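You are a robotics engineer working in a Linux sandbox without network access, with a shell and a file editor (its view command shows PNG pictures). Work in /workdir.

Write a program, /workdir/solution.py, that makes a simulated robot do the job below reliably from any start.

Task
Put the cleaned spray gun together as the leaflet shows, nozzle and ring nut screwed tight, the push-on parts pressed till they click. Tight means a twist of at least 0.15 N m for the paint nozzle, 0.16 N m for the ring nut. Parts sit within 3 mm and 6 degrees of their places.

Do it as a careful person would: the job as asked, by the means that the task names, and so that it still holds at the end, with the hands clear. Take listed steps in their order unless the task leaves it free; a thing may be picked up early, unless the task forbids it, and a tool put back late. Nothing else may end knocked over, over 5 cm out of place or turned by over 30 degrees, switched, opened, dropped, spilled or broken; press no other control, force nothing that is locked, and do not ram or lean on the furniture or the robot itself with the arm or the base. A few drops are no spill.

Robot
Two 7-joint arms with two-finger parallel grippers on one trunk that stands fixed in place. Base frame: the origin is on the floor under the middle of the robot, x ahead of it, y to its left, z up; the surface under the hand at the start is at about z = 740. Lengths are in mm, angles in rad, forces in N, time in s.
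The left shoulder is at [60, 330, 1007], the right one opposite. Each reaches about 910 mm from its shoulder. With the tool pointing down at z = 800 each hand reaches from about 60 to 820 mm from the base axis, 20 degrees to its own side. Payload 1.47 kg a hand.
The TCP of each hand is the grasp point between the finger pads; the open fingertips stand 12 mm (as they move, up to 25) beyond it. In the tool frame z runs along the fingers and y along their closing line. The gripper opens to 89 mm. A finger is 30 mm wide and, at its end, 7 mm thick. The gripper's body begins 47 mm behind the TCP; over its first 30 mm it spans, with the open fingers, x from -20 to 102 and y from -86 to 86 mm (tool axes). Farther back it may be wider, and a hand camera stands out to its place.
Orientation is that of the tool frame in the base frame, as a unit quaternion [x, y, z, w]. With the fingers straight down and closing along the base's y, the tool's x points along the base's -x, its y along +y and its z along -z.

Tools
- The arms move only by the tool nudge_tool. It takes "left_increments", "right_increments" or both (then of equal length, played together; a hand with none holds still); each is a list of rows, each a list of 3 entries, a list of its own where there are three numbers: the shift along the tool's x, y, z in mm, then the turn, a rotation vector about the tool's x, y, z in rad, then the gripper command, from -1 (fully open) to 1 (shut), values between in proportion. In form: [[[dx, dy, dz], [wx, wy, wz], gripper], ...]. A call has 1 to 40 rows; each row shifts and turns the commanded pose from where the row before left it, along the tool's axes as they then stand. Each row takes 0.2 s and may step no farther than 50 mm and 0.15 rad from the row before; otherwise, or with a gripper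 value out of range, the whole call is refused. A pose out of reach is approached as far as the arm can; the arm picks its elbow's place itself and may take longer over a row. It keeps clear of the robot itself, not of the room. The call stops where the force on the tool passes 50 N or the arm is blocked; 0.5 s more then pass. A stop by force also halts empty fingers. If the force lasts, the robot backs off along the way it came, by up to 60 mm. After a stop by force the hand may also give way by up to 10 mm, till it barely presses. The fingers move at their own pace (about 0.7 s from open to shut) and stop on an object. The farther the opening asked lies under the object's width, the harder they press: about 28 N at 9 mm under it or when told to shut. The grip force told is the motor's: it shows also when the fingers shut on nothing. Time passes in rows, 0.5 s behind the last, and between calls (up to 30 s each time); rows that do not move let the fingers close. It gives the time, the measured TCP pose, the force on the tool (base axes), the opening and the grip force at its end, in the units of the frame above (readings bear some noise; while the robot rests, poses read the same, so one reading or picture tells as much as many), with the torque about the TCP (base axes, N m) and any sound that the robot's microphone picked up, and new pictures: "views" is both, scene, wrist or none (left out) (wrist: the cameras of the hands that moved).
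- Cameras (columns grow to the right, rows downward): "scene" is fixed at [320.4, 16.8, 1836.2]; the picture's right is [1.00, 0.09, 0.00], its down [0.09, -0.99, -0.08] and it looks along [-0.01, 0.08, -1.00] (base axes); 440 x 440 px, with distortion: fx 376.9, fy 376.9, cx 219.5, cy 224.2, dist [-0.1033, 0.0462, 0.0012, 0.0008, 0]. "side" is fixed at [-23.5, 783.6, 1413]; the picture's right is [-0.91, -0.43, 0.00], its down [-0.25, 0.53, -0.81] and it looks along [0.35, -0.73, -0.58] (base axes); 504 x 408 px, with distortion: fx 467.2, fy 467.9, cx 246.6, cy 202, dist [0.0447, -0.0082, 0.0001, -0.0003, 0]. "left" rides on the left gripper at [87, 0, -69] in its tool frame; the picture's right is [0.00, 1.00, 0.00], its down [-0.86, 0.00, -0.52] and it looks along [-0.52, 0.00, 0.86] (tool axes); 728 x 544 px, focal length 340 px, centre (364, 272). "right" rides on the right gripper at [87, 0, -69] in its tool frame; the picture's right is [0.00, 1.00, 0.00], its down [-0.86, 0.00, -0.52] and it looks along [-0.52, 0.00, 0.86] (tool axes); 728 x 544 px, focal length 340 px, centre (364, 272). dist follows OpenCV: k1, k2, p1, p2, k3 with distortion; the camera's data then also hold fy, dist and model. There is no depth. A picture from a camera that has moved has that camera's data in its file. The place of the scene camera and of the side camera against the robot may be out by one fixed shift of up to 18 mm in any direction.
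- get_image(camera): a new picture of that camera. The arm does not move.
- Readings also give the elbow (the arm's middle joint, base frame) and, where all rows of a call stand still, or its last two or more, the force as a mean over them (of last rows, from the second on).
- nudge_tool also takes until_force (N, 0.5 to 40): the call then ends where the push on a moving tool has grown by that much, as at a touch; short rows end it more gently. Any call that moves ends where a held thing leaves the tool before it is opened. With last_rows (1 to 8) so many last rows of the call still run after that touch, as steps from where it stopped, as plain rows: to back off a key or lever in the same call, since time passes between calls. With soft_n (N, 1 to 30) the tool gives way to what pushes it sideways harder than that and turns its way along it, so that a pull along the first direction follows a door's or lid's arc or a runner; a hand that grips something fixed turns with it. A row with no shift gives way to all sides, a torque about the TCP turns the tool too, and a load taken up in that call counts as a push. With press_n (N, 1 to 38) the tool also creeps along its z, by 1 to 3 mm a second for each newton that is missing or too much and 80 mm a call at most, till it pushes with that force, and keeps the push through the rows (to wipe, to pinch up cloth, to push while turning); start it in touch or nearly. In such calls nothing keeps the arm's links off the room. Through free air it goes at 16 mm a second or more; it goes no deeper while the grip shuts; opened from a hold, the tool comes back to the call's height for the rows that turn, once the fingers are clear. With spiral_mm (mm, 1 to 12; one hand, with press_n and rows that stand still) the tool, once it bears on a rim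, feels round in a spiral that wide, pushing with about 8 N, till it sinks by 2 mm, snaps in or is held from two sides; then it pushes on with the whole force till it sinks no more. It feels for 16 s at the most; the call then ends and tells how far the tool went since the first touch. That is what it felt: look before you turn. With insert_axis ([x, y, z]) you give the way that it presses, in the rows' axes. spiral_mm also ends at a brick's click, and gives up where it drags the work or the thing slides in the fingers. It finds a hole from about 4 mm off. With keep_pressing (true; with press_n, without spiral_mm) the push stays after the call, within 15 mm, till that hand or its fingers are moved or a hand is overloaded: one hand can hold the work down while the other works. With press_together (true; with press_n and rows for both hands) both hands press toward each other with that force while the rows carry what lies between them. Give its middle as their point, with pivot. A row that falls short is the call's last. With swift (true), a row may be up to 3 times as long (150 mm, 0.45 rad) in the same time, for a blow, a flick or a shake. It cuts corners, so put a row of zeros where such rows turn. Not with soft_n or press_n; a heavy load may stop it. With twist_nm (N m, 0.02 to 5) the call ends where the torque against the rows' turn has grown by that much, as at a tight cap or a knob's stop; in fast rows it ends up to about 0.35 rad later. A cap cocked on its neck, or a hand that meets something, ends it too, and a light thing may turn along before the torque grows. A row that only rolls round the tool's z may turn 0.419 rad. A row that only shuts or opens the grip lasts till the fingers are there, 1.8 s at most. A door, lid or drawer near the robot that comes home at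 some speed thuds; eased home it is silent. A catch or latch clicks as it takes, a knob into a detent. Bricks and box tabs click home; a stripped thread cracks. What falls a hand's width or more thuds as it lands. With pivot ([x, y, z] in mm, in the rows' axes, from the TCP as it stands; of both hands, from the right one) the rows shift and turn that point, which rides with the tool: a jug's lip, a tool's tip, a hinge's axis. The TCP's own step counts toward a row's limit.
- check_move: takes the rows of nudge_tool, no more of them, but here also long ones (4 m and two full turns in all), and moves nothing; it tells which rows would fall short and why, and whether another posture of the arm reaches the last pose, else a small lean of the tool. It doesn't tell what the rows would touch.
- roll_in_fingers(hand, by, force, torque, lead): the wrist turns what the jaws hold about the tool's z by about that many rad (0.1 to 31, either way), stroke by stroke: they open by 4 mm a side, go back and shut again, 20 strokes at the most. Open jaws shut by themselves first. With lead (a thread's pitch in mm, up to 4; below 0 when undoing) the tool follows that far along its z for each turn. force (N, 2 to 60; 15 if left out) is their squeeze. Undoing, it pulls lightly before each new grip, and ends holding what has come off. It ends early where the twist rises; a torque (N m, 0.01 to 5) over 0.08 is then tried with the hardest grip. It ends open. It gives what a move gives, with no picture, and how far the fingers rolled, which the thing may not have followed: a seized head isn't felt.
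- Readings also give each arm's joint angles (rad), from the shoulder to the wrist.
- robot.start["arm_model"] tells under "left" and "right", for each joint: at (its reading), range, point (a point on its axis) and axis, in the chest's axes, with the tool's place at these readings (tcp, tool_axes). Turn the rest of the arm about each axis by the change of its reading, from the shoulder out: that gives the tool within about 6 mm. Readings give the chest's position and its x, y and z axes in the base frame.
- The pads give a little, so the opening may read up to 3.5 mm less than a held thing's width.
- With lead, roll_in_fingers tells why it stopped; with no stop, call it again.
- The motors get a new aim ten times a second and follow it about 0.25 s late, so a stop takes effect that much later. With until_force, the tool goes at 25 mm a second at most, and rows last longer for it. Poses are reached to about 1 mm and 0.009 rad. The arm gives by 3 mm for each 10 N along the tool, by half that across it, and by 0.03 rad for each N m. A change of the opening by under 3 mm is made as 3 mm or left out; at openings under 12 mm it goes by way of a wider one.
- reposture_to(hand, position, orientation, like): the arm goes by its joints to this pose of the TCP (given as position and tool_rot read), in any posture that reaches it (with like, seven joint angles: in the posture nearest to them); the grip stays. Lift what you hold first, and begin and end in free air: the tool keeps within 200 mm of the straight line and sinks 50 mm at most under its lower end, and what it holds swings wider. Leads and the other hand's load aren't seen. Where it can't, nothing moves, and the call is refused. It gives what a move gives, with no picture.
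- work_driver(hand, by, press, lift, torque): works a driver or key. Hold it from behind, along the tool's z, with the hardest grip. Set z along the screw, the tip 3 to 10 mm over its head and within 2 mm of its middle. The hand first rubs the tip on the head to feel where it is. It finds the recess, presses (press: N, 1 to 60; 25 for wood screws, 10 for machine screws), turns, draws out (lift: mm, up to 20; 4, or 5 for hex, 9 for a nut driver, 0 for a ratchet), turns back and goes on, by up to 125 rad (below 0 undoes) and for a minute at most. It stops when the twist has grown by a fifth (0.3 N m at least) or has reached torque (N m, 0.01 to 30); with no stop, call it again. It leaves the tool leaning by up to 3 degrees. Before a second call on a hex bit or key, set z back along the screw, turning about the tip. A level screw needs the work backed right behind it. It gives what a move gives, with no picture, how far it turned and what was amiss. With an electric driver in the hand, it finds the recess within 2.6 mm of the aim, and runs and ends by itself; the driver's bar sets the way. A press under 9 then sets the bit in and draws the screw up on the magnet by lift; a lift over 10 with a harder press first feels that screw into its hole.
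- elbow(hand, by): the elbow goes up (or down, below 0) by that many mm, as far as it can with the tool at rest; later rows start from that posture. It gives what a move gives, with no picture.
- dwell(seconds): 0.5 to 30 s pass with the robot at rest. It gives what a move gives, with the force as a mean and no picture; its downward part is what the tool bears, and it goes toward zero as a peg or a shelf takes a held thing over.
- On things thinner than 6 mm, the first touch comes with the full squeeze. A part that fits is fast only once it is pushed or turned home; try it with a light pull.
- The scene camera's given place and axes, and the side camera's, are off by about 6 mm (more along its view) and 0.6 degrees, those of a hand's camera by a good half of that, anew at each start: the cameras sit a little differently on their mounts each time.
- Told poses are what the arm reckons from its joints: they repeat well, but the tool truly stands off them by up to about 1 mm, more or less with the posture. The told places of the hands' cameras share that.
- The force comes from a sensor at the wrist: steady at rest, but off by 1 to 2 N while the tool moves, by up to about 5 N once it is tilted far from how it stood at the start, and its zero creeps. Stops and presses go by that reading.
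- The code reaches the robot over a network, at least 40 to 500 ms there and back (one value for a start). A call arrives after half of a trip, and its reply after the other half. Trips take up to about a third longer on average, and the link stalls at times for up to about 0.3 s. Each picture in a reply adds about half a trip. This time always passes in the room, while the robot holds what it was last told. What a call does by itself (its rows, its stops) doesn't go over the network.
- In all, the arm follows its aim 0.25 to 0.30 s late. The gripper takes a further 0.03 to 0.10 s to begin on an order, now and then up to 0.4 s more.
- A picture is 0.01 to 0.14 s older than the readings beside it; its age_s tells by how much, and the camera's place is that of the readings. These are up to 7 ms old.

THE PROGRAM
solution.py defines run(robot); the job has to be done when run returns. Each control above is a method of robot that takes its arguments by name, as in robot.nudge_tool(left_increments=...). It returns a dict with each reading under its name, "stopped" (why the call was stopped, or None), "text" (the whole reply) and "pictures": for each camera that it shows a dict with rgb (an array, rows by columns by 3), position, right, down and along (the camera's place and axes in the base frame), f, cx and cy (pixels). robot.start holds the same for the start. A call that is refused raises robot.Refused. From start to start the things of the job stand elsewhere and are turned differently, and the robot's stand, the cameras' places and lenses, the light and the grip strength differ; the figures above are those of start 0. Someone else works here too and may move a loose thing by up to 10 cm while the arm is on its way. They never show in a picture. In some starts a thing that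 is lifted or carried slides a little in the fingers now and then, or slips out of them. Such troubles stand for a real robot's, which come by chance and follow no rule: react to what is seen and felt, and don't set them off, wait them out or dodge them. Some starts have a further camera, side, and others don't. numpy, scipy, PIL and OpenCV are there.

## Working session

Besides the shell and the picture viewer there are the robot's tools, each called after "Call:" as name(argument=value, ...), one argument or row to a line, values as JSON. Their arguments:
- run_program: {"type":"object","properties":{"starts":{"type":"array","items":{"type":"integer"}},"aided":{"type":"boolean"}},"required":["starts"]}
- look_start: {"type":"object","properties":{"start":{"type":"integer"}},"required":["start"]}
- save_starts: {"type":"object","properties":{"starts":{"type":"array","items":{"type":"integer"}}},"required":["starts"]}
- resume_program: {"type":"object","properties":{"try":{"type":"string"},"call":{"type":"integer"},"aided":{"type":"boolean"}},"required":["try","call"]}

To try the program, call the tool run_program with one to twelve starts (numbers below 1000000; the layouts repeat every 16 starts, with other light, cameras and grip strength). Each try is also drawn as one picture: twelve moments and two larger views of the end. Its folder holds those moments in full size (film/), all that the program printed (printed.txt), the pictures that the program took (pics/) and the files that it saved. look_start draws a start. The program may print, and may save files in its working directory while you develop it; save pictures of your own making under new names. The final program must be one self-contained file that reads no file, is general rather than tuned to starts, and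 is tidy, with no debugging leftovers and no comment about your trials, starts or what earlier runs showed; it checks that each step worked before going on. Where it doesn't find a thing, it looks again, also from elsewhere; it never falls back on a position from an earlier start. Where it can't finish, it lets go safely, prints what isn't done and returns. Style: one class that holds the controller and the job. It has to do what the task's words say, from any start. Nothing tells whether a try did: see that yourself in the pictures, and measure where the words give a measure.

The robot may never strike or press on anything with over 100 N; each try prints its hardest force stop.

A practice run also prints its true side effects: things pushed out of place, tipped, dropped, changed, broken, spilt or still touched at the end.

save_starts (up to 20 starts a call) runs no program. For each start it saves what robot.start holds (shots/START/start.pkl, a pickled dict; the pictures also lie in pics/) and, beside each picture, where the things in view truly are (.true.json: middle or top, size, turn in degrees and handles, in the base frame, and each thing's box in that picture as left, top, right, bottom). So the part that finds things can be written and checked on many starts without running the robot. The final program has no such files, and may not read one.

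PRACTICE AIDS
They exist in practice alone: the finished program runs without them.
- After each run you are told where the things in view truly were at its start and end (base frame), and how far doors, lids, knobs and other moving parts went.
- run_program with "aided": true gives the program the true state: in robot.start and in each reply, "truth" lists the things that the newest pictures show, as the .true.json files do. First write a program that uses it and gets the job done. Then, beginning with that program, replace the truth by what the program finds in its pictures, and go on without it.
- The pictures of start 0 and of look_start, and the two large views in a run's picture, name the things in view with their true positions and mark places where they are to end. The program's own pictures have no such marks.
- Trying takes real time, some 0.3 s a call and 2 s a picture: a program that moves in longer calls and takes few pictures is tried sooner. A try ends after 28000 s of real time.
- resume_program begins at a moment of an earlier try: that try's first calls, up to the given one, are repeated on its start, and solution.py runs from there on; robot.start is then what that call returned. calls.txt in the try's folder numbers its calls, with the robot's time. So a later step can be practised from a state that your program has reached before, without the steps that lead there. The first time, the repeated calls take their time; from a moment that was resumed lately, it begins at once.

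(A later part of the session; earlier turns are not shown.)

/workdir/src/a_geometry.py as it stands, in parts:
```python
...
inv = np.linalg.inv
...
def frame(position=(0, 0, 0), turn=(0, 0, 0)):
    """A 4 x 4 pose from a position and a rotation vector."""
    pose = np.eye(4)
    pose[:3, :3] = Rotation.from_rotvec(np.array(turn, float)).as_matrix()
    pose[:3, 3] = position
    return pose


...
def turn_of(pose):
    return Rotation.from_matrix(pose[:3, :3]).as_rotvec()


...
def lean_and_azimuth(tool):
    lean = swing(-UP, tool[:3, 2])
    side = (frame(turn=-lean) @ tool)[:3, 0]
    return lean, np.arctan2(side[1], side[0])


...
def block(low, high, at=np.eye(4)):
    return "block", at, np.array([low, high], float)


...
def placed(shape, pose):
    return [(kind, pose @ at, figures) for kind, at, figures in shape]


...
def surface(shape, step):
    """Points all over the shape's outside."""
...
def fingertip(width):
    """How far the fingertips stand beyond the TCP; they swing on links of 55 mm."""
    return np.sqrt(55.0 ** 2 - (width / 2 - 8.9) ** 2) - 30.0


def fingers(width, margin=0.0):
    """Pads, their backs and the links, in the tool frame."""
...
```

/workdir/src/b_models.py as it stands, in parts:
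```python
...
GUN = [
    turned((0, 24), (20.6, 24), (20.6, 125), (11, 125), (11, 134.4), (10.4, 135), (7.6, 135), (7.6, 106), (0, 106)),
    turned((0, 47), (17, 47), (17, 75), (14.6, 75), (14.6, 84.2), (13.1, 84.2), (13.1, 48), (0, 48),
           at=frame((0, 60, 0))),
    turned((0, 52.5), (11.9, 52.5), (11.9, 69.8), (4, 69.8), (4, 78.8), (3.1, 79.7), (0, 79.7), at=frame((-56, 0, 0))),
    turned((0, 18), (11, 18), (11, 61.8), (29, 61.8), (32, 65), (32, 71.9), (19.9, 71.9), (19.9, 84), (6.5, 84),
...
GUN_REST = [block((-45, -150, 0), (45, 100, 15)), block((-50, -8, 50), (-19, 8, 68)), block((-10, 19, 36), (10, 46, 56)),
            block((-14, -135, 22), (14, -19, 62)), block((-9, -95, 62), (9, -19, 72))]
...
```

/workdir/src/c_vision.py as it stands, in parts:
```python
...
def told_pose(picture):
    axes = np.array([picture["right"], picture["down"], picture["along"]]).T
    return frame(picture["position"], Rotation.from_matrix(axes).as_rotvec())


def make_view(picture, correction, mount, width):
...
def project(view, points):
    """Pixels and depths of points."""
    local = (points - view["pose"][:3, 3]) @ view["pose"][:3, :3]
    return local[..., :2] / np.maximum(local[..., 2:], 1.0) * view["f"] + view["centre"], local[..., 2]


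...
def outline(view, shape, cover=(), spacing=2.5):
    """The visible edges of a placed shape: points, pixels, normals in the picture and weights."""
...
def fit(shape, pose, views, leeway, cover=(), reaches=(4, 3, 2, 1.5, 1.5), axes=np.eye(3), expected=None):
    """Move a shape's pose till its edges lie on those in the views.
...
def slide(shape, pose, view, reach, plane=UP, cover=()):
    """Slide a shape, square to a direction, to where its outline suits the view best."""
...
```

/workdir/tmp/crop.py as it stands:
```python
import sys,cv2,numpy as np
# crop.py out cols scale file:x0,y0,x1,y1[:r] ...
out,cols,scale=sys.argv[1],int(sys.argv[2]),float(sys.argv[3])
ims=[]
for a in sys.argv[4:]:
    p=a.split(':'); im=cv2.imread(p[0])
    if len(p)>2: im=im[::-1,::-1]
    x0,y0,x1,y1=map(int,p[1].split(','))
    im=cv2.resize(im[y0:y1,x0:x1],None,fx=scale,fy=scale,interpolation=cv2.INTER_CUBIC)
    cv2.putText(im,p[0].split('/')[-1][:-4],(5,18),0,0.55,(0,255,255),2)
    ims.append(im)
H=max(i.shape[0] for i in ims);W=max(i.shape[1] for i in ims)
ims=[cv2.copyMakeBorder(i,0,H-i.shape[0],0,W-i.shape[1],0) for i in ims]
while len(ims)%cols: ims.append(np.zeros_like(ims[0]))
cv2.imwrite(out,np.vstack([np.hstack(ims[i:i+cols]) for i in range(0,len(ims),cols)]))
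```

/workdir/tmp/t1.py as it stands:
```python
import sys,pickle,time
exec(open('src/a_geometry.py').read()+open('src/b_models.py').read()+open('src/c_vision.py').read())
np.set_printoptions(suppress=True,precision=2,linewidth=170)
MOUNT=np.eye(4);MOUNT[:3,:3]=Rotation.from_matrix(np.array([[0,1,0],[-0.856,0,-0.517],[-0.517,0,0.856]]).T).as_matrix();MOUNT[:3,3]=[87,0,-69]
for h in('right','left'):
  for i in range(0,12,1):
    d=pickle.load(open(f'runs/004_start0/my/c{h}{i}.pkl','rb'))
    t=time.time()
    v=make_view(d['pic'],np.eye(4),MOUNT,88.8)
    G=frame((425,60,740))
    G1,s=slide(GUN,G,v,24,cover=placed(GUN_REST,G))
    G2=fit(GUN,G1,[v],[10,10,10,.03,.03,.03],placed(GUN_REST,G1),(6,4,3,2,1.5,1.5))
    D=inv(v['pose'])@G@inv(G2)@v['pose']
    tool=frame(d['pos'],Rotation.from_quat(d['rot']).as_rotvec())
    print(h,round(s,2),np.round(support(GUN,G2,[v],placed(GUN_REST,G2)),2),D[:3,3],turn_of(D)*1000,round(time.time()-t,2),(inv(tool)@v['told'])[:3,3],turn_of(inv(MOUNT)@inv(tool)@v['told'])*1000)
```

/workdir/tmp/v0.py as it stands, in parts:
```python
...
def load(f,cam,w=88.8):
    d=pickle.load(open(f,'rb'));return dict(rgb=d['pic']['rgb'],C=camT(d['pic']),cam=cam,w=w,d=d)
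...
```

View /workdir/tmp/a.png

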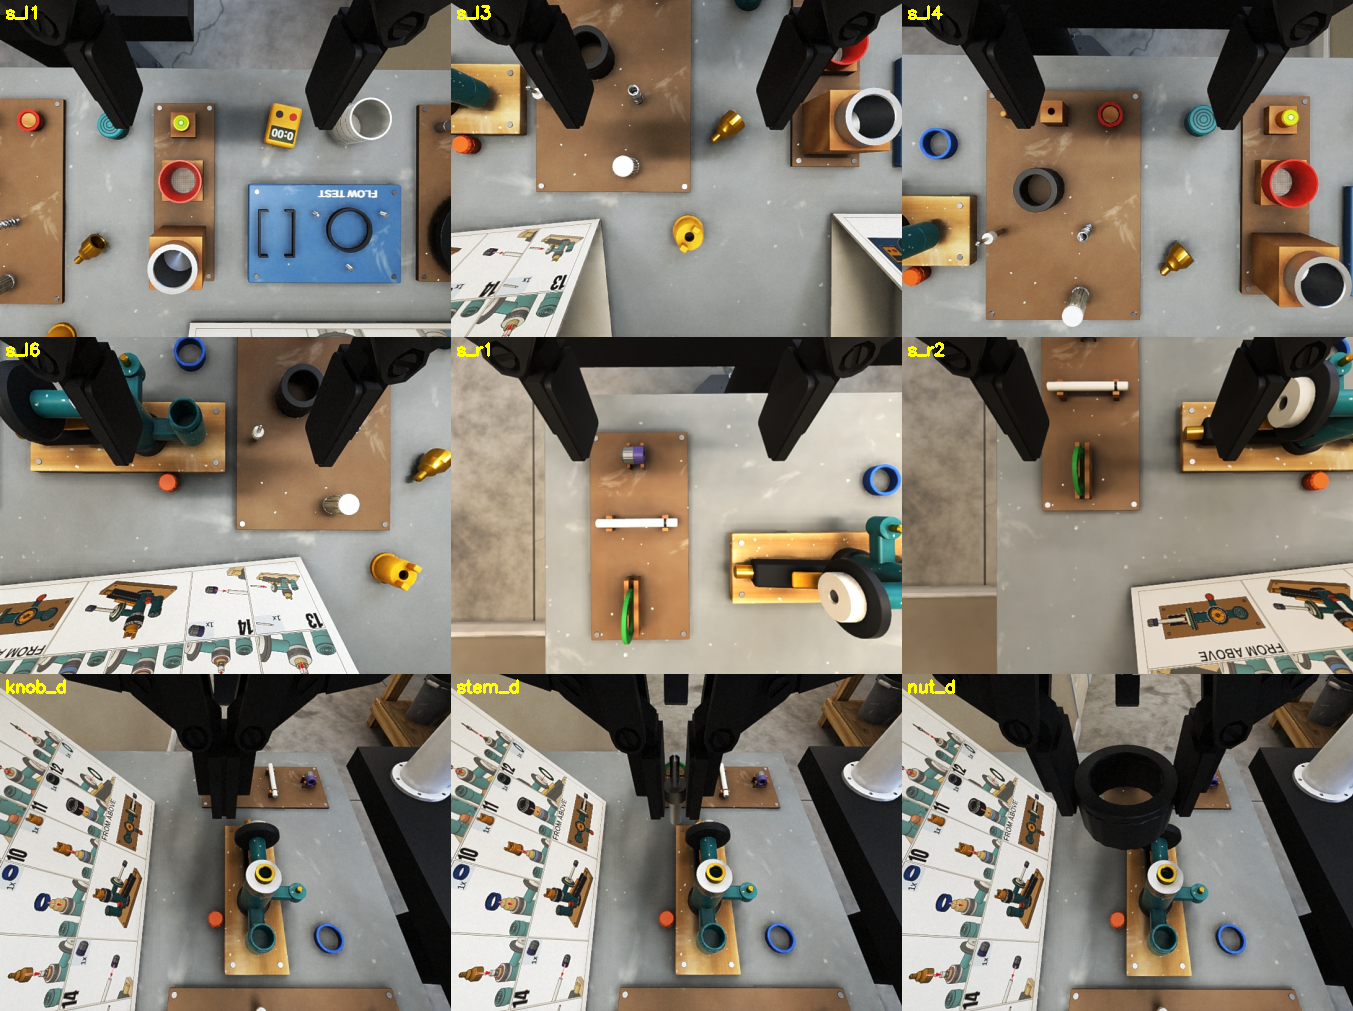

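View /workdir/tmp/b.png

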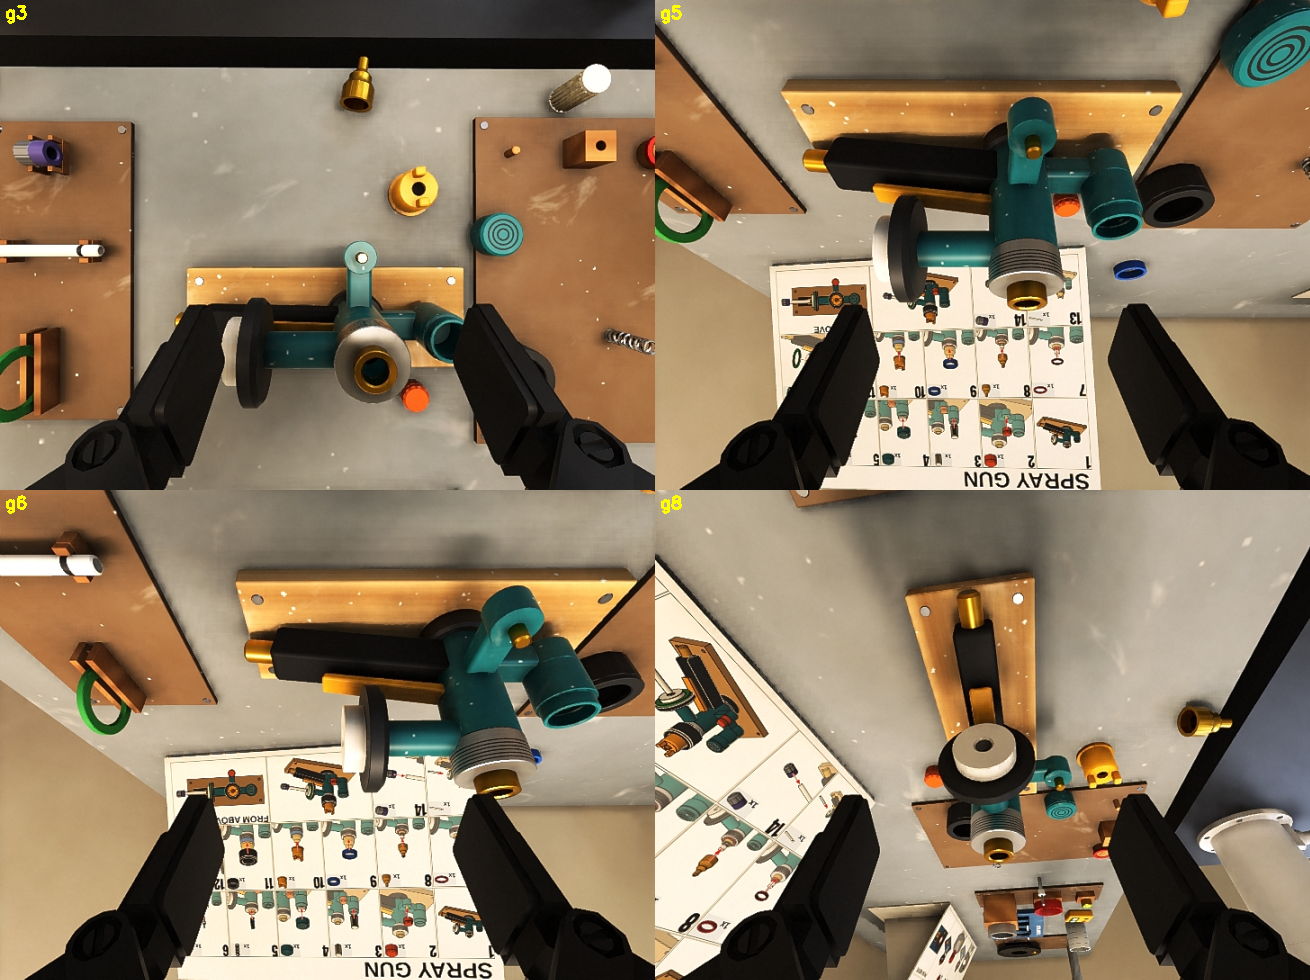

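```bash
cd /workdir; cat > tmp/t2.py <<'E'
import sys,pickle,time,glob
exec(open('src/a_geometry.py').read()+open('src/b_models.py').read()+open('src/c_vision.py').read())
np.set_printoptions(suppress=True,precision=2,linewidth=170)
MOUNT=frame((87,0,-69))@frame(turn=(0,-0.543,0))@frame(turn=(0,0,np.pi/2))
print(MOUNT)
for s in range(0,6):
    d=pickle.load(open(f'shots/{s}/start.pkl','rb'))
    for h in('left','right'):
        tool=frame(d[h+'_position'],Rotation.from_quat(d[h+'_tool_rot']).as_rotvec())
        M=inv(tool)@told_pose(d['pictures'][h])
        print(s,h,M[:3,3],turn_of(inv(MOUNT)@M)*1000,d['pictures'][h]['f'],d['pictures'][h]['cx'],d['pictures'][h]['cy'])
print({k:v for k,v in d['pictures']['left'].items() if k!='rgb'})
for f in sorted(glob.glob('runs/006_start3/my/*_[abd].pkl'))[:14]+sorted(glob.glob('runs/006_start3/my/s_*.pkl')):
    d=pickle.load(open(f,'rb'));r=d['reading'];h='right' if 's_r' in f else 'left'
    tool=frame(r[h+'_position'],Rotation.from_quat(r[h+'_tool_rot']).as_rotvec())
    M=inv(tool)@told_pose(d['pic'])
    print(f[-14:],M[:3,3],turn_of(inv(MOUNT)@M)*1000,tool[:3,3],np.round(lean_and_azimuth(tool)[1],2))
E
python3 tmp/t2.py; python3 tmp/t1.py
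```

```text
[[  0.    -0.86  -0.52  87.  ]
 [  1.     0.     0.     0.  ]
 [  0.    -0.52   0.86 -69.  ]
 [  0.     0.     0.     1.  ]]
0 left [ 86.7  -1.1 -69.3] [-0.33 -0.44 -0.24] 340.5 364.0 272.0
0 right [ 86.8    0.34 -69.9 ] [-0.11 -1.14 -1.2 ] 340.5 364.0 272.0
1 left [ 87.1    1.77 -69.8 ] [-1.81  0.82 -1.74] 340.5 364.0 272.0
1 right [ 86.6  -0.2 -69.8] [-1.78  0.62 -0.09] 340.5 364.0 272.0
2 left [ 86.39   1.55 -69.8 ] [-0.61  1.11 -0.06] 340.5 364.0 272.0
2 right [ 86.8   -0.43 -70.1 ] [-0.61  1.27 -0.72] 340.5 364.0 272.0
3 left [ 88.4   -0.46 -69.8 ] [-2.58 -1.74 -1.32] 340.5 364.0 272.0
3 right [ 86.2    0.37 -70.  ] [-1.59 -1.56  0.1 ] 340.5 364.0 272.0
4 left [ 86.7  -1.3 -69.6] [-1.64  0.59 -2.15] 340.5 364.0 272.0
4 right [ 86.7   0.1 -69.7] [-1.95  0.42 -2.09] 340.5 364.0 272.0
5 left [ 88.4  -0.4 -69.6] [-0.56  0.21 -0.53] 340.5 364.0 272.0
5 right [ 86.5   -0.11 -70.1 ] [-1.28  0.94 -0.05] 340.5 364.0 272.0
{'position': array([ 355.1,  132. , 1115.1]), 'right': array([-0.,  1., -0.]), 'down': array([0.86, 0.  , 0.52]), 'along': array([ 0.52,  0.  , -0.86]), 'f': 340.5, 'cx': 364.0, 'cy': 272.0, 'age_s': 0.05}
y/baffle_a.pkl [ 88.77  -0.35 -69.64] [-3.68  0.08 -2.54] [362.9  13.4 827.8] -3.08
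y/baffle_b.pkl [ 88.43  -0.29 -69.82] [-1.7  -0.96 -1.57] [362.7  13.5 767.4] -3.08
y/baffle_d.pkl [ 86.09  -2.04 -69.48] [-1.97 -0.22  1.98] [ 521.3  -28.3 1027.6] 1.57
3/my/cap_a.pkl [ 87.14  -1.63 -69.79] [-2.59  1.22  0.9 ] [646.  277.7 844.7] 2.18
3/my/cap_b.pkl [ 87.4   -1.82 -69.69] [-2.99  1.48  1.64] [646.4 278.4 785.5] 2.18
3/my/cap_d.pkl [ 86.41  -1.86 -69.31] [-2.94  0.01 -1.71] [ 519.4  -29.3 1028.5] 1.57
my/cover_a.pkl [ 86.93  -2.06 -69.5 ] [-3.25  2.73  1.53] [329.6 356.3 833.3] 2.02
my/cover_b.pkl [ 86.81  -1.24 -69.76] [-3.03  0.7   0.38] [329.6 357.2 772.9] 2.02
my/cover_d.pkl [ 86.41  -1.59 -69.56] [-1.92  1.23  1.18] [ 520.  -28. 1028.] 1.58
y/filter_a.pkl [ 86.78  -1.76 -70.05] [-2.57  1.82  0.91] [560.9 201.1 859.3] 2.01
y/filter_b.pkl [ 87.05  -1.63 -69.64] [-3.26  2.07  0.97] [561.2 201.  800. ] 2.01
y/filter_d.pkl [ 86.2   -1.76 -70.  ] [-1.58  2.82  0.97] [ 519.9  -30.2 1027.4] 1.57
/my/knob_a.pkl [ 84.03  -1.21 -68.39] [-1.08 -0.61  0.28] [535.7 -14.5 832.1] 0.25
/my/knob_b.pkl [ 84.85   0.39 -69.37] [1.6  0.24 0.53] [535.  -13.6 793.7] 0.25
t3/my/s_l0.pkl [ 85.58   0.55 -70.42] [ 0.44 -0.01 -0.54] [ 400.1  299.  1050.4] 0.0
t3/my/s_l1.pkl [ 85.44   0.58 -70.49] [1.4  0.37 0.17] [355.  519.8 959.6] -0.0
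t3/my/s_l2.pkl [ 84.34  -0.02 -70.8 ] [ 1.11  2.64 -1.42] [525.6 460.6 960. ] -0.0
t3/my/s_l3.pkl [ 85.49   0.17 -70.57] [ 0.91  1.89 -1.12] [525.8 259.8 925.6] -0.0
t3/my/s_l4.pkl [ 86.64   0.2  -71.01] [-1.91  1.   -0.1 ] [355.  260.8 924.5] 0.0
t3/my/s_l5.pkl [ 84.77   0.34 -70.54] [1.91 3.15 1.37] [355.5  59.6 925.1] -0.0
t3/my/s_l6.pkl [ 85.66   0.27 -70.47] [ 2.31  1.24 -1.43] [525.5  59.7 925.5] -0.0
t3/my/s_r0.pkl [ 87.18  -0.13 -69.67] [-0.29  3.47 -2.7 ] [ 399.3 -300.3 1049.8] 0.49
t3/my/s_r1.pkl [ 86.88   0.19 -69.39] [-0.3  -1.12  1.28] [ 355.1 -259.8  924.7] -0.01
t3/my/s_r2.pkl [ 86.99  -0.   -69.97] [ 3.07  2.52 -0.97] [ 525.4 -260.7  924.4] -0.01
right 0.51 [  0.58 545.17] [-5.26  0.03  0.37] [ 3.92  3.16 -1.16] 0.24 [ 86.7  -0.1 -69.1] [ 0.75  0.2  -0.32]
right 0.56 [  0.71 545.3 ] [-5.16  0.01  0.38] [1.84 2.73 1.98] 0.2 [ 86.85   0.14 -69.36] [-0.28  0.05  0.22]
right 0.55 [  0.64 556.09] [-5.06 -0.09  0.53] [2.97 5.26 2.77] 0.22 [ 87.3    0.08 -69.51] [-2.24 -0.98 -0.67]
right 0.57 [  0.68 539.06] [-5.33 -0.24  0.32] [1.91 5.81 0.92] 0.19 [ 86.82   0.05 -69.65] [ 0.99 -0.09 -0.52]
right 0.59 [  0.65 562.75] [-4.46  0.06  0.56] [3.85 4.47 3.8 ] 0.27 [ 87.1   -0.04 -69.85] [-0.11  1.53 -0.18]
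right 0.61 [  0.72 532.05] [-4.9   0.06  0.11] [4.17 4.62 2.43] 0.23 [ 86.75  -0.24 -69.21] [-1.86  0.62  1.17]
right 0.48 [  0.56 506.69] [-4.45 -0.3   0.18] [5.25 5.29 6.25] 0.21 [ 86.78  -0.06 -69.75] [-0.86 -0.28  0.45]
right 0.58 [  0.7  543.66] [-4.65 -0.51  0.07] [4.74 5.19 3.77] 0.21 [ 86.61  -0.14 -69.75] [-1.41  0.07  0.3 ]
right 0.54 [  0.66 504.62] [-4.77  0.31  0.3 ] [8.88 3.62 4.14] 0.21 [ 86.62  -0.65 -70.35] [-0.35  1.84 -0.54]
right 0.58 [  0.7  565.09] [-5.23 -0.55  0.27] [6.16 4.38 4.55] 0.22 [ 85.92   0.4  -69.94] [1.16 2.9  1.01]
right 0.5 [  0.65 489.99] [-5.23  0.21  0.34] [7.22 3.7  1.47] 0.22 [ 86.49  -0.06 -69.67] [-1.71 -0.27  0.  ]
right 0.56 [  0.7  556.61] [-4.8  -0.35  0.02] [4.1  2.01 2.42] 0.21 [ 87.52  -0.11 -70.51] [-1.11 -1.61 -0.21]
left 0.49 [  0.55 541.15] [-0.89  0.57  2.36] [ 2.55 -6.24 -1.49] 0.21 [ 86.94  -0.85 -69.93] [-1.42 -3.45 -0.08]
left 0.62 [  0.71 546.98] [-0.67  0.76  2.47] [ 2.39 -6.96  0.27] 0.16 [ 86.47  -0.35 -69.71] [-0.36 -2.28 -0.52]
left 0.56 [  0.62 563.75] [-1.33 -0.1   1.6 ] [ 2.06 -6.54  0.92] 0.16 [ 85.59  -0.52 -69.6 ] [ 0.49  0.46 -1.92]
left 0.59 [  0.68 544.54] [-1.26  0.03  2.56] [ 2.36 -6.79  0.87] 0.16 [ 85.92  -1.11 -70.29] [0.01 0.14 0.2 ]
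left 0.57 [  0.64 564.51] [-2.04 -0.01  1.83] [ 2.22 -7.85  1.79] 0.17 [ 85.86   0.51 -69.87] [-0.23  1.22 -1.42]
left 0.55 [  0.7  532.67] [-2.22 -0.04  2.15] [ 2.47 -7.12  2.59] 0.16 [ 85.66   0.66 -69.71] [-2.52 -0.86  1.08]
left 0.4 [  0.52 496.39] [-2.66  0.51  2.3 ] [ 1.9  -7.26  5.19] 0.17 [ 85.97   1.41 -69.67] [-0.36  0.85 -0.65]
left 0.48 [  0.68 549.84] [-3.05  1.01  2.54] [ 2.98 -6.55  1.31] 0.24 [ 86.79   1.64 -69.47] [-1.15  0.24  0.67]
left 0.42 [  0.64 503.52] [-2.24  2.66  3.04] [ 7.78 -7.38  2.42] 0.17 [ 87.87   0.28 -69.55] [ 0.38  2.44 -0.61]
left 0.53 [  0.68 565.65] [-2.19  1.85  2.42] [ 3.59 -6.86  1.49] 0.19 [ 87.33   0.15 -68.87] [-0.45  2.56 -0.82]
left 0.4 [  0.59 496.08] [-1.29  2.43  3.21] [ 6.93 -5.52 -0.27] 0.17 [ 87.95  -0.92 -69.51] [ 0.59  0.04 -1.83]
left 0.55 [  0.66 561.3 ] [-0.99  2.04  2.56] [ 2.33 -8.12 -0.24] 0.23 [ 87.68  -0.42 -69.03] [ 2.49 -0.71  1.04]
```

```bash
cd /workdir; ls runs/004_start0; cat runs/004_start0/solution.py 2>/dev/null | head -40; cat lib.py; python3 - <<'E'
import pickle
d=pickle.load(open('/workdir/runs/004_start0/my/cleft3.pkl','rb'));print({k:v for k,v in d.items() if k not in('pic','truth')})
d=pickle.load(open('/workdir/shots/0/start.pkl','rb'));print(d.keys());print(d['arm_model'])
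E
```

```text
calls.txt
film
film.png
log.txt
my
pics
printed.txt
solution.py
import sys; sys.path.insert(0,'/workdir')
from lib import *
def run(robot):
    sys.stdout=open('log.txt','w',buffering=1)
    t0=time.time()
    j=J(robot)
    j.go('left',[350,500,1050],DOWN)
    h='right'
    j.go(h,[425,65,960],DOWN)
    def rows(r,**k):
        p0,R0=j.pose(h)
        j.last=robot.nudge_tool(right_increments=r,**k)
        p,R=j.pose(h)
        print(r[0],len(r),'->',p,(p-p0).round(1),Rot.from_matrix(R@DOWN.T).as_rotvec().round(3),j.last['time'])
    Z=[[0,0,0],[0,0,0],-1]
    rows([Z]);rows([Z]*5)
    for d in [0.3]*5+[-0.3]*5+[1,1,-1,-1]: rows([[[d,0,0],[0,0,0],-1]])
    for d in [0.3]*4+[-0.3]*4: rows([[[0,d,0],[0,0,0],-1]])
    for d in [5]*4+[-5]*4: rows([[[0,0,d],[0,0,0],-1]])
    for d in [0.004]*3+[-0.004]*3: rows([[[0,0,0],[d,0,0],-1]])
    print('real',time.time()-t0)
    print(robot.check_move(right_increments=[[[0,0,0],[0,0,-1.5],-1]]))
    print(robot.check_move(right_increments=[[[250,0,0],[0,0,0],-1],[[0,0,150],[0,0,0],-1]]))
    G=np.array([425,65,860.])
    for h in ['right','left']:
        k=0
        for yaw in [0,-60,-120,-180,-240,-300]:
            R=rz(rad(yaw))
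            j.go(h,G+[0,0,70],R@DOWN); j.snap(h,f'c{h}{k}'); k+=1
            j.go(h,G+R@[30,0,50],R@ry(rad(30))@DOWN); j.snap(h,f'c{h}{k}'); k+=1
            print(j.last[h+'_joint angles'])
        j.go(h,G+[0,0,100],rz(rad(-200))@DOWN)
        j.go(h,G+[0,0,100],rz(rad(-100))@DOWN)
        j.go(h,[350,-350 if h=='right' else 400,1000],DOWN)
    print('real',time.time()-t0)
    for g in [-0.5,0,0.5,0.75,1,-1]:
        j.last=robot.nudge_tool(left_increments=[[[0,0,0],[0,0,0],g]]); print(g,j.last['left_grip_width'],j.last['time']); j.snap('left',f'f{g}')
import numpy as np, os, sys, cv2, time, pickle
from scipy.spatial.transform import Rotation as Rot
DOWN=np.array([[-1.,0,0],[0,1,0],[0,0,-1]])
def rz(a): return Rot.from_rotvec([0,0,a]).as_matrix()
def ry(a): return Rot.from_rotvec([0,a,0]).as_matrix()
def rx(a): return Rot.from_rotvec([a,0,0]).as_matrix()
rad=np.radians
np.set_printoptions(suppress=True,precision=3,linewidth=160)
class J:
    def __init__(s,r):
        s.r=r; s.last=r.start; s.g={'left':-1,'right':-1}; s.n=0
    def pose(s,h):
        return np.array(s.last[h+'_position']),Rot.from_quat(s.last[h+'_tool_rot']).as_matrix()
    def go(s,h,p,R,step=45,quiet=False,**k):
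        p0,R0=s.pose(h); p=np.array(p,float)
        w=Rot.from_matrix(R0.T@R).as_rotvec()
        n=int(max(1,np.ceil(np.linalg.norm(p-p0)/step),np.ceil(np.linalg.norm(w)/0.14)))
        rows=[];Rc=R0
        for i in range(n):
            rows.append([(Rc.T@(p-p0)/n).tolist(),(w/n).tolist(),s.g[h]]); Rc=Rc@Rot.from_rotvec(w/n).as_matrix()
        s.last=s.r.nudge_tool(**{h+'_increments':rows},**k)
        p1,R1=s.pose(h)
        if not quiet: print('go',h,p.round(1),'err',(p1-p).round(1),Rot.from_matrix(R1@R.T).as_rotvec().round(3),s.last['stopped'],s.last['time'],s.last[h+'_contact_force'])
    def snap(s,h,name):
        r=s.r.get_image(camera=h); p=r['pictures'][h]
        os.makedirs('my',exist_ok=True)
        pickle.dump(dict(pic=p,truth=r.get('truth'),pos=s.last[h+'_position'] if h in s.g else None,rot=s.last[h+'_tool_rot'] if h in s.g else None),open(f'my/{name}.pkl','wb'))
        cv2.imwrite(f'my/{name}.png',p['rgb'][:,:,::-1])
        return p
    def look(s,h,target,along,dist,right=(0,1,0),name='x'):
        a=np.array(along,float);a/=np.linalg.norm(a)
        r=np.array(right,float); r-=a*(r@a); r/=np.linalg.norm(r)
        d=np.cross(a,r)
        C=np.array([r,d,a]).T
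        Ct=np.array([[0,1,0],[-0.856,0,-0.517],[-0.517,0,0.856]]).T
        R=C@Ct.T
        c=np.array(target)-a*dist
        s.go(h,c-R@np.array([87,0,-69]),R)
        return s.snap(h,name)
def tip(w): return 12+np.sqrt(55**2-(35.465-(88.8-w)/2)**2)-42.04
def gv(w): return float(np.clip(1-w/44.4,-1,1))
def grip(j,h,w,n=1,**k):
    j.g[h]=gv(w); j.last=j.r.nudge_tool(**{h+'_increments':[[[0,0,0],[0,0,0],j.g[h]]]*n},**k)
    print('grip',w,j.last[h+'_grip_width'],j.last[h+'_grasp_force'],j.last[h+'_contact_force'],j.last['stopped'])
def truth(j):
    r=j.r.get_image(camera='scene'); return {t['name']:t for t in r['truth']}
def quat(R): return Rot.from_matrix(R).as_quat().tolist()
{'pos': [440.6, 39.4, 910.1], 'rot': [0.484, 0.836, 0.126, -0.224]}
dict_keys(['stopped', 'text', 'time', 'left_position', 'left_tool_rot', 'left_contact_force', 'left_ft_torque', 'left_grip_width', 'left_grasp_force', 'left_joint angles', 'left_elbow', 'right_position', 'right_tool_rot', 'right_contact_force', 'right_ft_torque', 'right_grip_width', 'right_grasp_force', 'right_joint angles', 'right_elbow', 'chest position', 'chest axes', 'pictures', 'arm_model'])
{'left': {'at': [-1.27793, -0.45344, 0.91403, 1.92824, 0.35483, 1.50692, 2.70194], 'range': [[-3.05433, 3.05433], [-2.02458, 2.05949], [-3.05433, 3.05433], [-0.05236, 3.15905], [-3.05433, 3.05433], [-1.65806, 3.10669], [-3.05433, 3.05433]], 'point': [[60.0, 330.0, 0.0], [60.0, 330.0, 0.0], [22.9, 207.1, 263.4], [71.1, 222.7, 277.4], [396.0, 345.8, 328.1], [396.0, 345.8, 328.1], [464.8, 378.2, 231.1]], 'axis': [[0.0, 0.0, -1.0], [-0.9574, 0.2887, 0.0], [0.1265, 0.4194, -0.8989], [-0.3791, 0.8579, 0.3469], [-0.903, -0.4248, 0.0639], [-0.4257, 0.9049, 0.0002], [0.0001, -0.0001, 1.0]], 'slides': [False, False, False, False, False, False, False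], 'tcp': [464.8, 378.2, 81.3], 'tool_axes': [[-1.0, -0.0001, 0.0001], [-0.0001, 1.0, 0.0001], [-0.0001, 0.0001, -1.0]]}, 'right': {'at': [0.05794, 0.17471, 0.4859, 1.5797, -0.08116, 1.40726, -2.59146], 'range': [[-3.05433, 3.05433], [-2.02458, 2.05949], [-3.05433, 3.05433], [-0.05236, 3.15905], [-3.05433, 3.05433], [-1.65806, 3.10669], [-3.05433, 3.05433]], 'point': [[60.0, -330.0, 0.0], [60.0, -330.0, 0.0], [110.9, -327.1, 288.5], [155.1, -299.9, 280.5], [457.1, -121.9, 301.0], [457.1, -121.9, 301.0], [521.8, -82.0, 204.0]], 'axis': [[0.0, 0.0, 1.0], [-0.0579, 0.9983, 0.0], [0.1736, 0.0101, 0.9848], [-0.5103, 0.8562, 0.0812], [0.8407, 0.5165, -0.1625], [-0.5233, 0.8522, 0.0011], [-0.0003, 0.0011, -1.0]], 'slides': [False, False, False, False, False, False, False], 'tcp': [521.8, -81.8, 54.2], 'tool_axes': [[-1.0, -0.0005, 0.0003], [-0.0005, 1.0, 0.0011], [-0.0003, 0.0011, -1.0]]}}
```

```bash
cd /workdir; cat > tmp/t3.py <<'E'
import sys,pickle,time
exec(open('src/a_geometry.py').read()+open('src/b_models.py').read()+open('src/c_vision.py').read())
from scipy.optimize import least_squares
np.set_printoptions(suppress=True,precision=2,linewidth=170)
MOUNT=frame((87,0,-69))@frame(turn=(0,-0.543,0))@frame(turn=(0,0,np.pi/2))
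for h in('right','left'):
  S=[];A=[];B=[];C=[]
  for i in range(12):
    d=pickle.load(open(f'runs/004_start0/my/c{h}{i}.pkl','rb'))
    v=make_view(d['pic'],np.eye(4),MOUNT,88.8)
    G=frame((425,60,740))
    G1,s=slide(GUN,G,v,24,cover=placed(GUN_REST,G))
    G2=fit(GUN,G1,[v],[10,10,10,.03,.03,.03],placed(GUN_REST,G1),(6,4,3,2,1.5,1.5))
    S.append(inv(v['pose'])@G2)
    A.append(v['told']);B.append(frame(d['pos'],Rotation.from_quat(d['rot']).as_rotvec())@MOUNT)
  for name,P in(('told',A),('tool',B)):
    def res(x):
        X=frame(x[:3],x[3:6]);Gg=frame(np.array([425,60,740])+x[6:9],x[9:12])
        out=[]
        for p,s in zip(P,S):
            E=inv(Gg@frame((0,0,110)))@p@X@s@frame((0,0,110))
            out.append(np.r_[E[:3,3],turn_of(E)*150])
        return np.r_[np.ravel(out),x[:3]*0.1,x[3:6]*50]
    r=least_squares(res,np.zeros(12))
    R=r.fun[:-6].reshape(-1,6)
    print(h,name,r.x[:3],r.x[3:6]*1000,r.x[6:9],r.x[9:]*1000,'rms',np.sqrt((R**2).mean(0))*[1,1,1,6.7,6.7,6.7])
    print(R[:,:3].T)
E
python3 tmp/t3.py
```

```text
right told [-4.91 -0.17  0.45] [4.53 4.03 3.13] [-0.38  0.59 -0.19] [ 1.75  1.11 -0.39] rms [0.18 0.13 0.13 1.03 1.01 1.48]
[[ 0.05 -0.35  0.04  0.18 -0.02  0.3  -0.08 -0.12  0.17 -0.29 -0.01  0.13]
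 [ 0.11  0.05 -0.14 -0.04  0.17 -0.1   0.28  0.04 -0.1   0.01 -0.1  -0.19]
 [-0.04  0.08  0.07  0.02  0.1  -0.17  0.06 -0.19  0.17  0.02  0.12 -0.24]]
right tool [-4.98  0.41 -0.12] [3.65 4.43 2.94] [-0.27  0.52 -0.12] [ 2.22  0.87 -0.13] rms [0.3  0.21 0.47 1.3  1.36 1.73]
[[ 0.05 -0.14  0.15  0.22 -0.49  0.32 -0.09  0.08 -0.13  0.66 -0.42 -0.2 ]
 [ 0.3   0.02 -0.18 -0.24  0.09 -0.07  0.3   0.05 -0.27  0.09 -0.34  0.26]
 [ 0.69  0.37  0.12  0.08  0.01  0.27  0.   -0.14 -0.45  0.27  0.08 -1.3 ]]
left told [-1.73  1.05  2.14] [ 3.25 -6.96  1.54] [ 0.01 -0.99  0.3 ] [ 1.09  0.1  -0.33] rms [0.1  0.15 0.15 1.19 1.18 1.63]
[[ 0.17  0.12  0.12 -0.02 -0.07 -0.04 -0.18 -0.    0.08 -0.03 -0.03 -0.12]
 [ 0.16  0.05 -0.07  0.11  0.09  0.02  0.15 -0.14 -0.19  0.24 -0.25 -0.16]
 [ 0.08  0.04 -0.27  0.14 -0.11 -0.27 -0.01  0.1   0.01 -0.03  0.21  0.1 ]]
left tool [-1.69  1.66  1.72] [ 2.71 -6.94  1.18] [0.16 0.48 0.37] [ 2.2  -0.41 -0.38] rms [0.24 0.24 0.22 1.52 1.37 1.69]
[[ 0.15 -0.21 -0.06  0.41 -0.33  0.11  0.48 -0.13 -0.09 -0.13 -0.29  0.09]
 [ 0.3  -0.53 -0.31  0.15 -0.2   0.02  0.31  0.14 -0.11 -0.05  0.08  0.19]
 [-0.36  0.03 -0.2  -0.1  -0.37  0.11 -0.09  0.14  0.1   0.27  0.36  0.12]]
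```

```bash
cd /workdir; python3 - <<'E'
import json
for t in json.load(open('shots/0/pics/000_scene.true.json'))['things']: print({k:v for k,v in t.items() if k!='box'})
E
d=runs/006_start3/my; python3 tmp/crop.py tmp/a.png 5 1.1 $(for p in filter cover spring stem seal baffle cap nut nozzle knob; do echo $d/${p}_d.png:240,260,490,544:r; done)  $(for p in filter cover spring stem seal baffle cap nut nozzle knob; do echo $d/${p}_d.png:240,30,490,314:r; done | head -0); python3 tmp/crop.py tmp/a.png 5 1.1 $(for p in filter cover spring stem seal baffle cap nut nozzle knob; do echo $d/${p}_d.png:240,40,490,300:r; done)  $(for p in filter cover spring stem seal baffle cap nut nozzle knob; do echo $d/${p}_c.png:240,40,490,300:r; done)
```

```text
{'name': 'valve spring', 'centre': [444.0, 301.0, 764.0], 'size': [13.0, 13.0, 36.0], 'yaw': 54.0, 'tilt': 0, 'foot_top_z': [746.0, 782.0]}
{'name': 'valve stem', 'centre': [375.0, 466.0, 766.0], 'size': [13.0, 13.0, 51.0], 'yaw': -78.0, 'tilt': 0, 'foot_top_z': [740.0, 791.0]}
{'name': 'nozzle seal', 'centre': [275.0, 340.0, 757.0], 'size': [32.0, 30.0, 4.0], 'yaw': -90.0, 'tilt': 0, 'foot_top_z': [755.0, 759.0]}
{'name': 'air baffle', 'centre': [651.0, 241.0, 746.0], 'size': [41.0, 41.0, 12.0], 'yaw': 82.0, 'tilt': 0, 'foot_top_z': [740.0, 752.0]}
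{'name': 'air cap', 'centre': [312.0, 114.0, 761.0], 'size': [41.0, 40.0, 42.0], 'yaw': 6.0, 'tilt': 0, 'foot_top_z': [740.0, 782.0]}
{'name': 'air filter', 'centre': [223.0, 258.0, 761.0], 'size': [24.0, 24.0, 42.0], 'yaw': 179.0, 'tilt': 0, 'foot_top_z': [740.0, 782.0]}
{'name': 'paint nozzle', 'centre': [212.0, 66.0, 754.0], 'size': [30.0, 29.0, 42.0], 'yaw': -100.0, 'tilt': 90, 'foot_top_z': [740.0, 769.0]}
{'name': 'ring nut', 'centre': [474.0, 201.0, 760.0], 'size': [54.0, 54.0, 29.0], 'yaw': -40.0, 'tilt': 0, 'foot_top_z': [746.0, 775.0]}
{'name': 'filter cover', 'centre': [351.0, 188.0, 756.0], 'size': [38.0, 38.0, 21.0], 'yaw': 57.0, 'tilt': 0, 'foot_top_z': [746.0, 767.0]}
{'name': 'fan knob', 'centre': [498.0, 116.0, 748.0], 'size': [24.0, 24.0, 17.0], 'yaw': 22.0, 'tilt': 0, 'foot_top_z': [740.0, 757.0]}
{'name': 'cup gasket', 'centre': [473.0, -217.0, 775.0], 'size': [58.0, 58.0, 5.0], 'yaw': 180.0, 'tilt': 90, 'foot_top_z': [743.0, 806.0]}
{'name': 'suction tube', 'centre': [364.0, -210.0, 763.0], 'size': [10.0, 10.0, 100.0], 'yaw': 0.0, 'tilt': 90, 'foot_top_z': [757.0, 769.0]}
{'name': 'tube strainer', 'centre': [281.0, -214.0, 764.0], 'size': [21.0, 21.0, 28.0], 'yaw': 180.0, 'tilt': 90, 'foot_top_z': [753.0, 776.0]}
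{'name': 'leaflet', 'centre': [711.0, -35.0, 873.0], 'size': [420.0, 193.0, 265.0], 'yaw': -83.0, 'tilt': 0, 'foot_top_z': [740.0, 1005.0]}
{'name': 'flow cup', 'centre': [460.0, 560.0, 781.0], 'size': [58.0, 58.0, 66.0], 'yaw': -90.0, 'tilt': 0, 'foot_top_z': [748.0, 814.0]}
{'name': 'paint sieve', 'centre': [360.0, 560.0, 762.0], 'size': [58.0, 58.0, 28.0], 'yaw': -90.0, 'tilt': 0, 'foot_top_z': [748.0, 776.0]}
```

View /workdir/tmp/a.png

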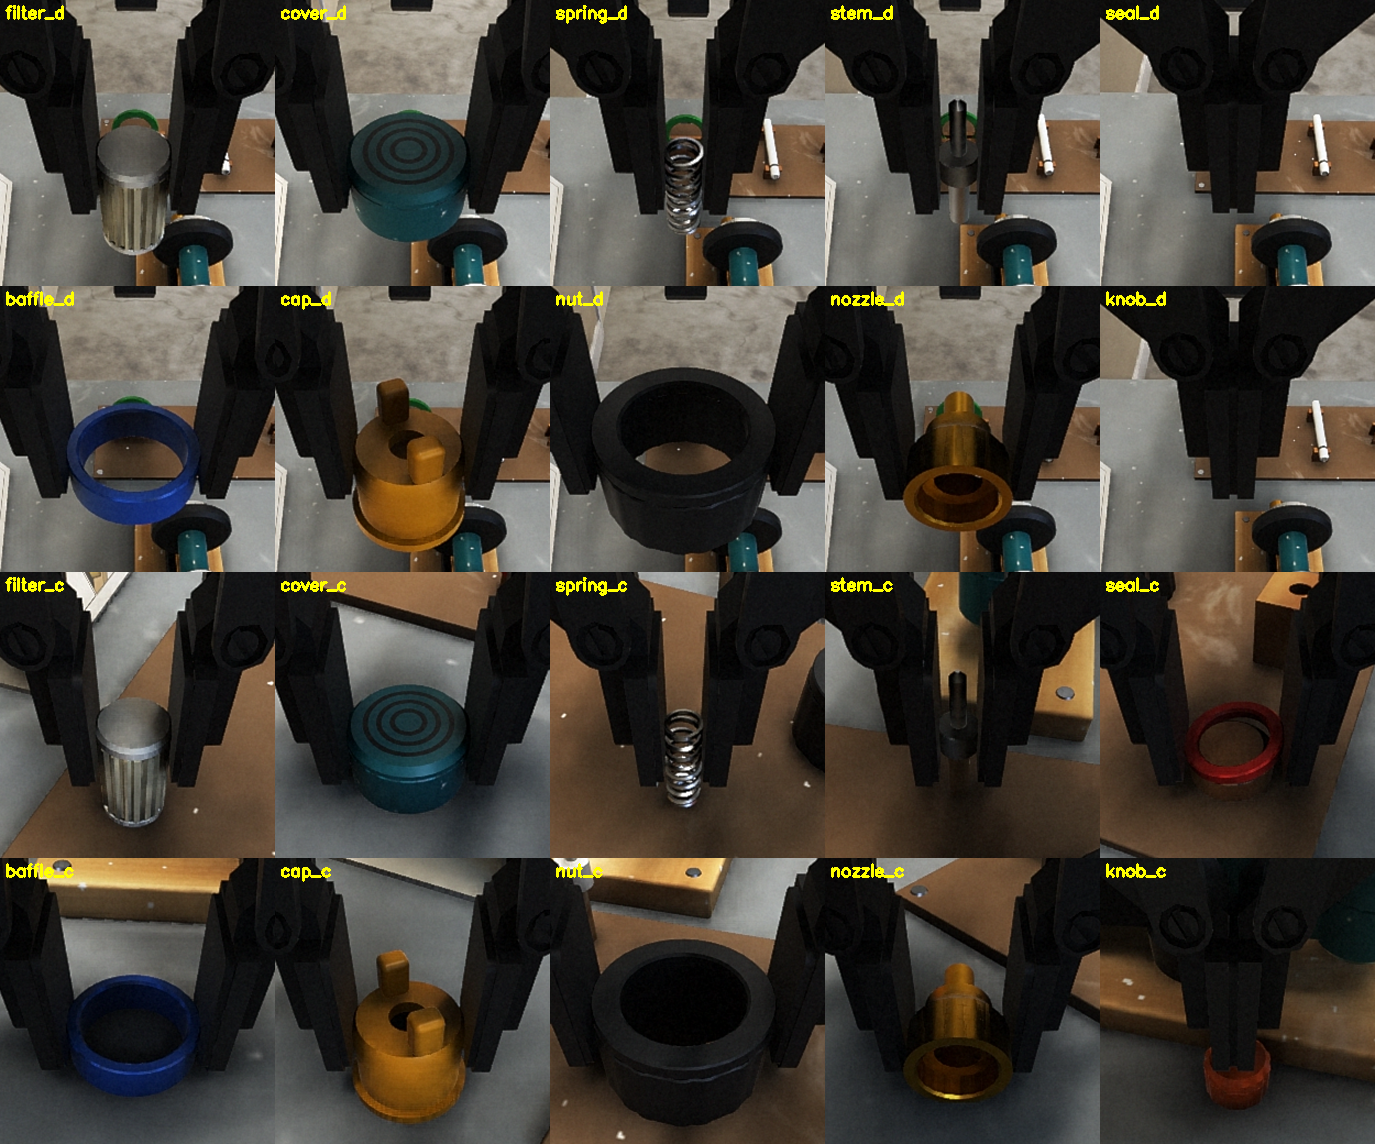

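```bash
cd /workdir; cat > tmp/common.py <<'E'
import sys,pickle,time,glob,os
_src=''.join(open(f).read() for f in sorted(glob.glob('/workdir/src/[a-c]_*.py')))
exec(compile(_src,'src','exec'))
np.set_printoptions(suppress=True,precision=2,linewidth=170)
MOUNT0=frame((86.75,0,-69.45))@frame(turn=(0,-0.5435,0))@frame(turn=(0,0,np.pi/2))
def overlay(view,shape,cover=(),size=330,pad=1.25,rot=False,label='',colour=(0,255,0),gain=1.0,centre=None,span=None):
    pts,px,n,w=outline(view,shape,cover,2.0)
    allp=project(view,surface(shape,8))[0]
    c=(allp.min(0)+allp.max(0))/2 if centre is None else centre;r=np.ptp(allp,axis=0).max()/2*pad if span is None else span
    s=size/(2*r)*(-1 if rot else 1)
    M=np.array([[s,0,size/2-s*c[0]],[0,s,size/2-s*c[1]]])
    im=cv2.warpAffine((255*(np.clip(view['rgb']/255,0,1))**(1/gain)).astype(np.uint8)[:,:,::-1],M,(size,size),flags=cv2.INTER_CUBIC)
    for p in px@M[:,:2].T+M[:,2]: cv2.circle(im,(int(round(p[0]*16)),int(round(p[1]*16))),12,colour,-1,cv2.LINE_AA,4)
    cv2.putText(im,label,(4,14),0,0.45,(0,255,255),1)
    return im
def tile(ims,cols,out):
    ims=list(ims)
    while len(ims)%cols: ims.append(np.zeros_like(ims[0]))
    cv2.imwrite(out,np.vstack([np.hstack(ims[i:i+cols]) for i in range(0,len(ims),cols)]))
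E
cat > tmp/t4.py <<'E'
exec(open('tmp/common.py').read())
D='runs/006_start3/my/'
ims=[]
for n in sys.argv[1:]:
    name=[k for k in PARTS if k.split()[1]==n][0];sh=PARTS[name]['shape']
    d=pickle.load(open(D+n+'_d.pkl','rb'));w=d['reading']['left_grip_width']
    vd=make_view(d['pic'],np.eye(4),MOUNT0,w)
    depth={'filter':28,'cover':9,'spring':24,'stem':22,'baffle':4,'cap':20,'nut':14,'nozzle':0}[n]
    held=frame((0,0,fingertip(w)+depth),(np.pi,0,0))
    if n=='nozzle': held=frame((21,0,fingertip(w)-8.7),(0,-np.pi/2,0))
    if n=='cap': held=held@frame(turn=(0,0,0.35))
    P=vd['tool']@held
    P,_=slide(sh,P,vd,20);P=fit(sh,P,[vd],[3,3,3,.05,.05,.3],reaches=(6,4,3,2,1.5))
    held=inv(vd['tool'])@P;print(n,held[:3,3],held[:3,2])
    ims.append(overlay(vd,placed(sh,P),rot=True,label=n,gain=1.6))
    for k in('side','below'):
        e=pickle.load(open(D+n+f'_{k}.pkl','rb'));r=e['reading']
        v=make_view(e['pic'],np.eye(4),MOUNT0,88)
        T=frame(r['left_position'],Rotation.from_quat(r['left_tool_rot']).as_rotvec())
        cover=placed(fingers(w,0.5),T)
        P=T@held
        P,_=slide(sh,P,v,25,plane=v['pose'][:3,2],cover=cover);P=fit(sh,P,[v],[3,1,3,.03,.03,.1],cover,reaches=(6,4,3,2,1.5))
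        print('   ',(inv(T)@P)[:3,3],(inv(T)@P)[:3,2])
        ims.append(overlay(v,placed(sh,P),cover,label=k,gain=1.6))
        if k=='side': ims.append(overlay(v,placed(sh,P),placed([block((-999,)*3,(999,)*3)],v['pose'])+[block((-9,-9,-9),(9,9,9),v['pose'])],label=k,gain=1.6))
tile(ims,4,'tmp/a.png')
E
python3 tmp/t4.py filter cover spring stem
```

```text
filter [-0.02  0.98 54.12] [ 0.02 -0.   -1.  ]
    [-0.54  2.06 53.42] [ 0.03 -0.01 -1.  ]
    [-0.43  1.64 51.42] [ 0.03 -0.   -1.  ]
cover [ 2.62  0.88 30.3 ] [ 0.   -0.01 -1.  ]
    [ 3.95  0.87 33.04] [-0. -0. -1.]
    [ 0.22  1.12 30.55] [ 0.02 -0.   -1.  ]
spring [-1.23  1.05 50.86] [-0.02 -0.   -1.  ]
    [-1.92  1.55 48.42] [-0.02  0.01 -1.  ]
    [-2.47  0.98 48.08] [-0.01  0.   -1.  ]
stem [ 0.72  0.64 45.66] [-0.01  0.02 -1.  ]
    [-0.32  1.17 45.4 ] [-0.01  0.01 -1.  ]
    [-0.26  1.01 43.81] [-0.01  0.03 -1.  ]
```

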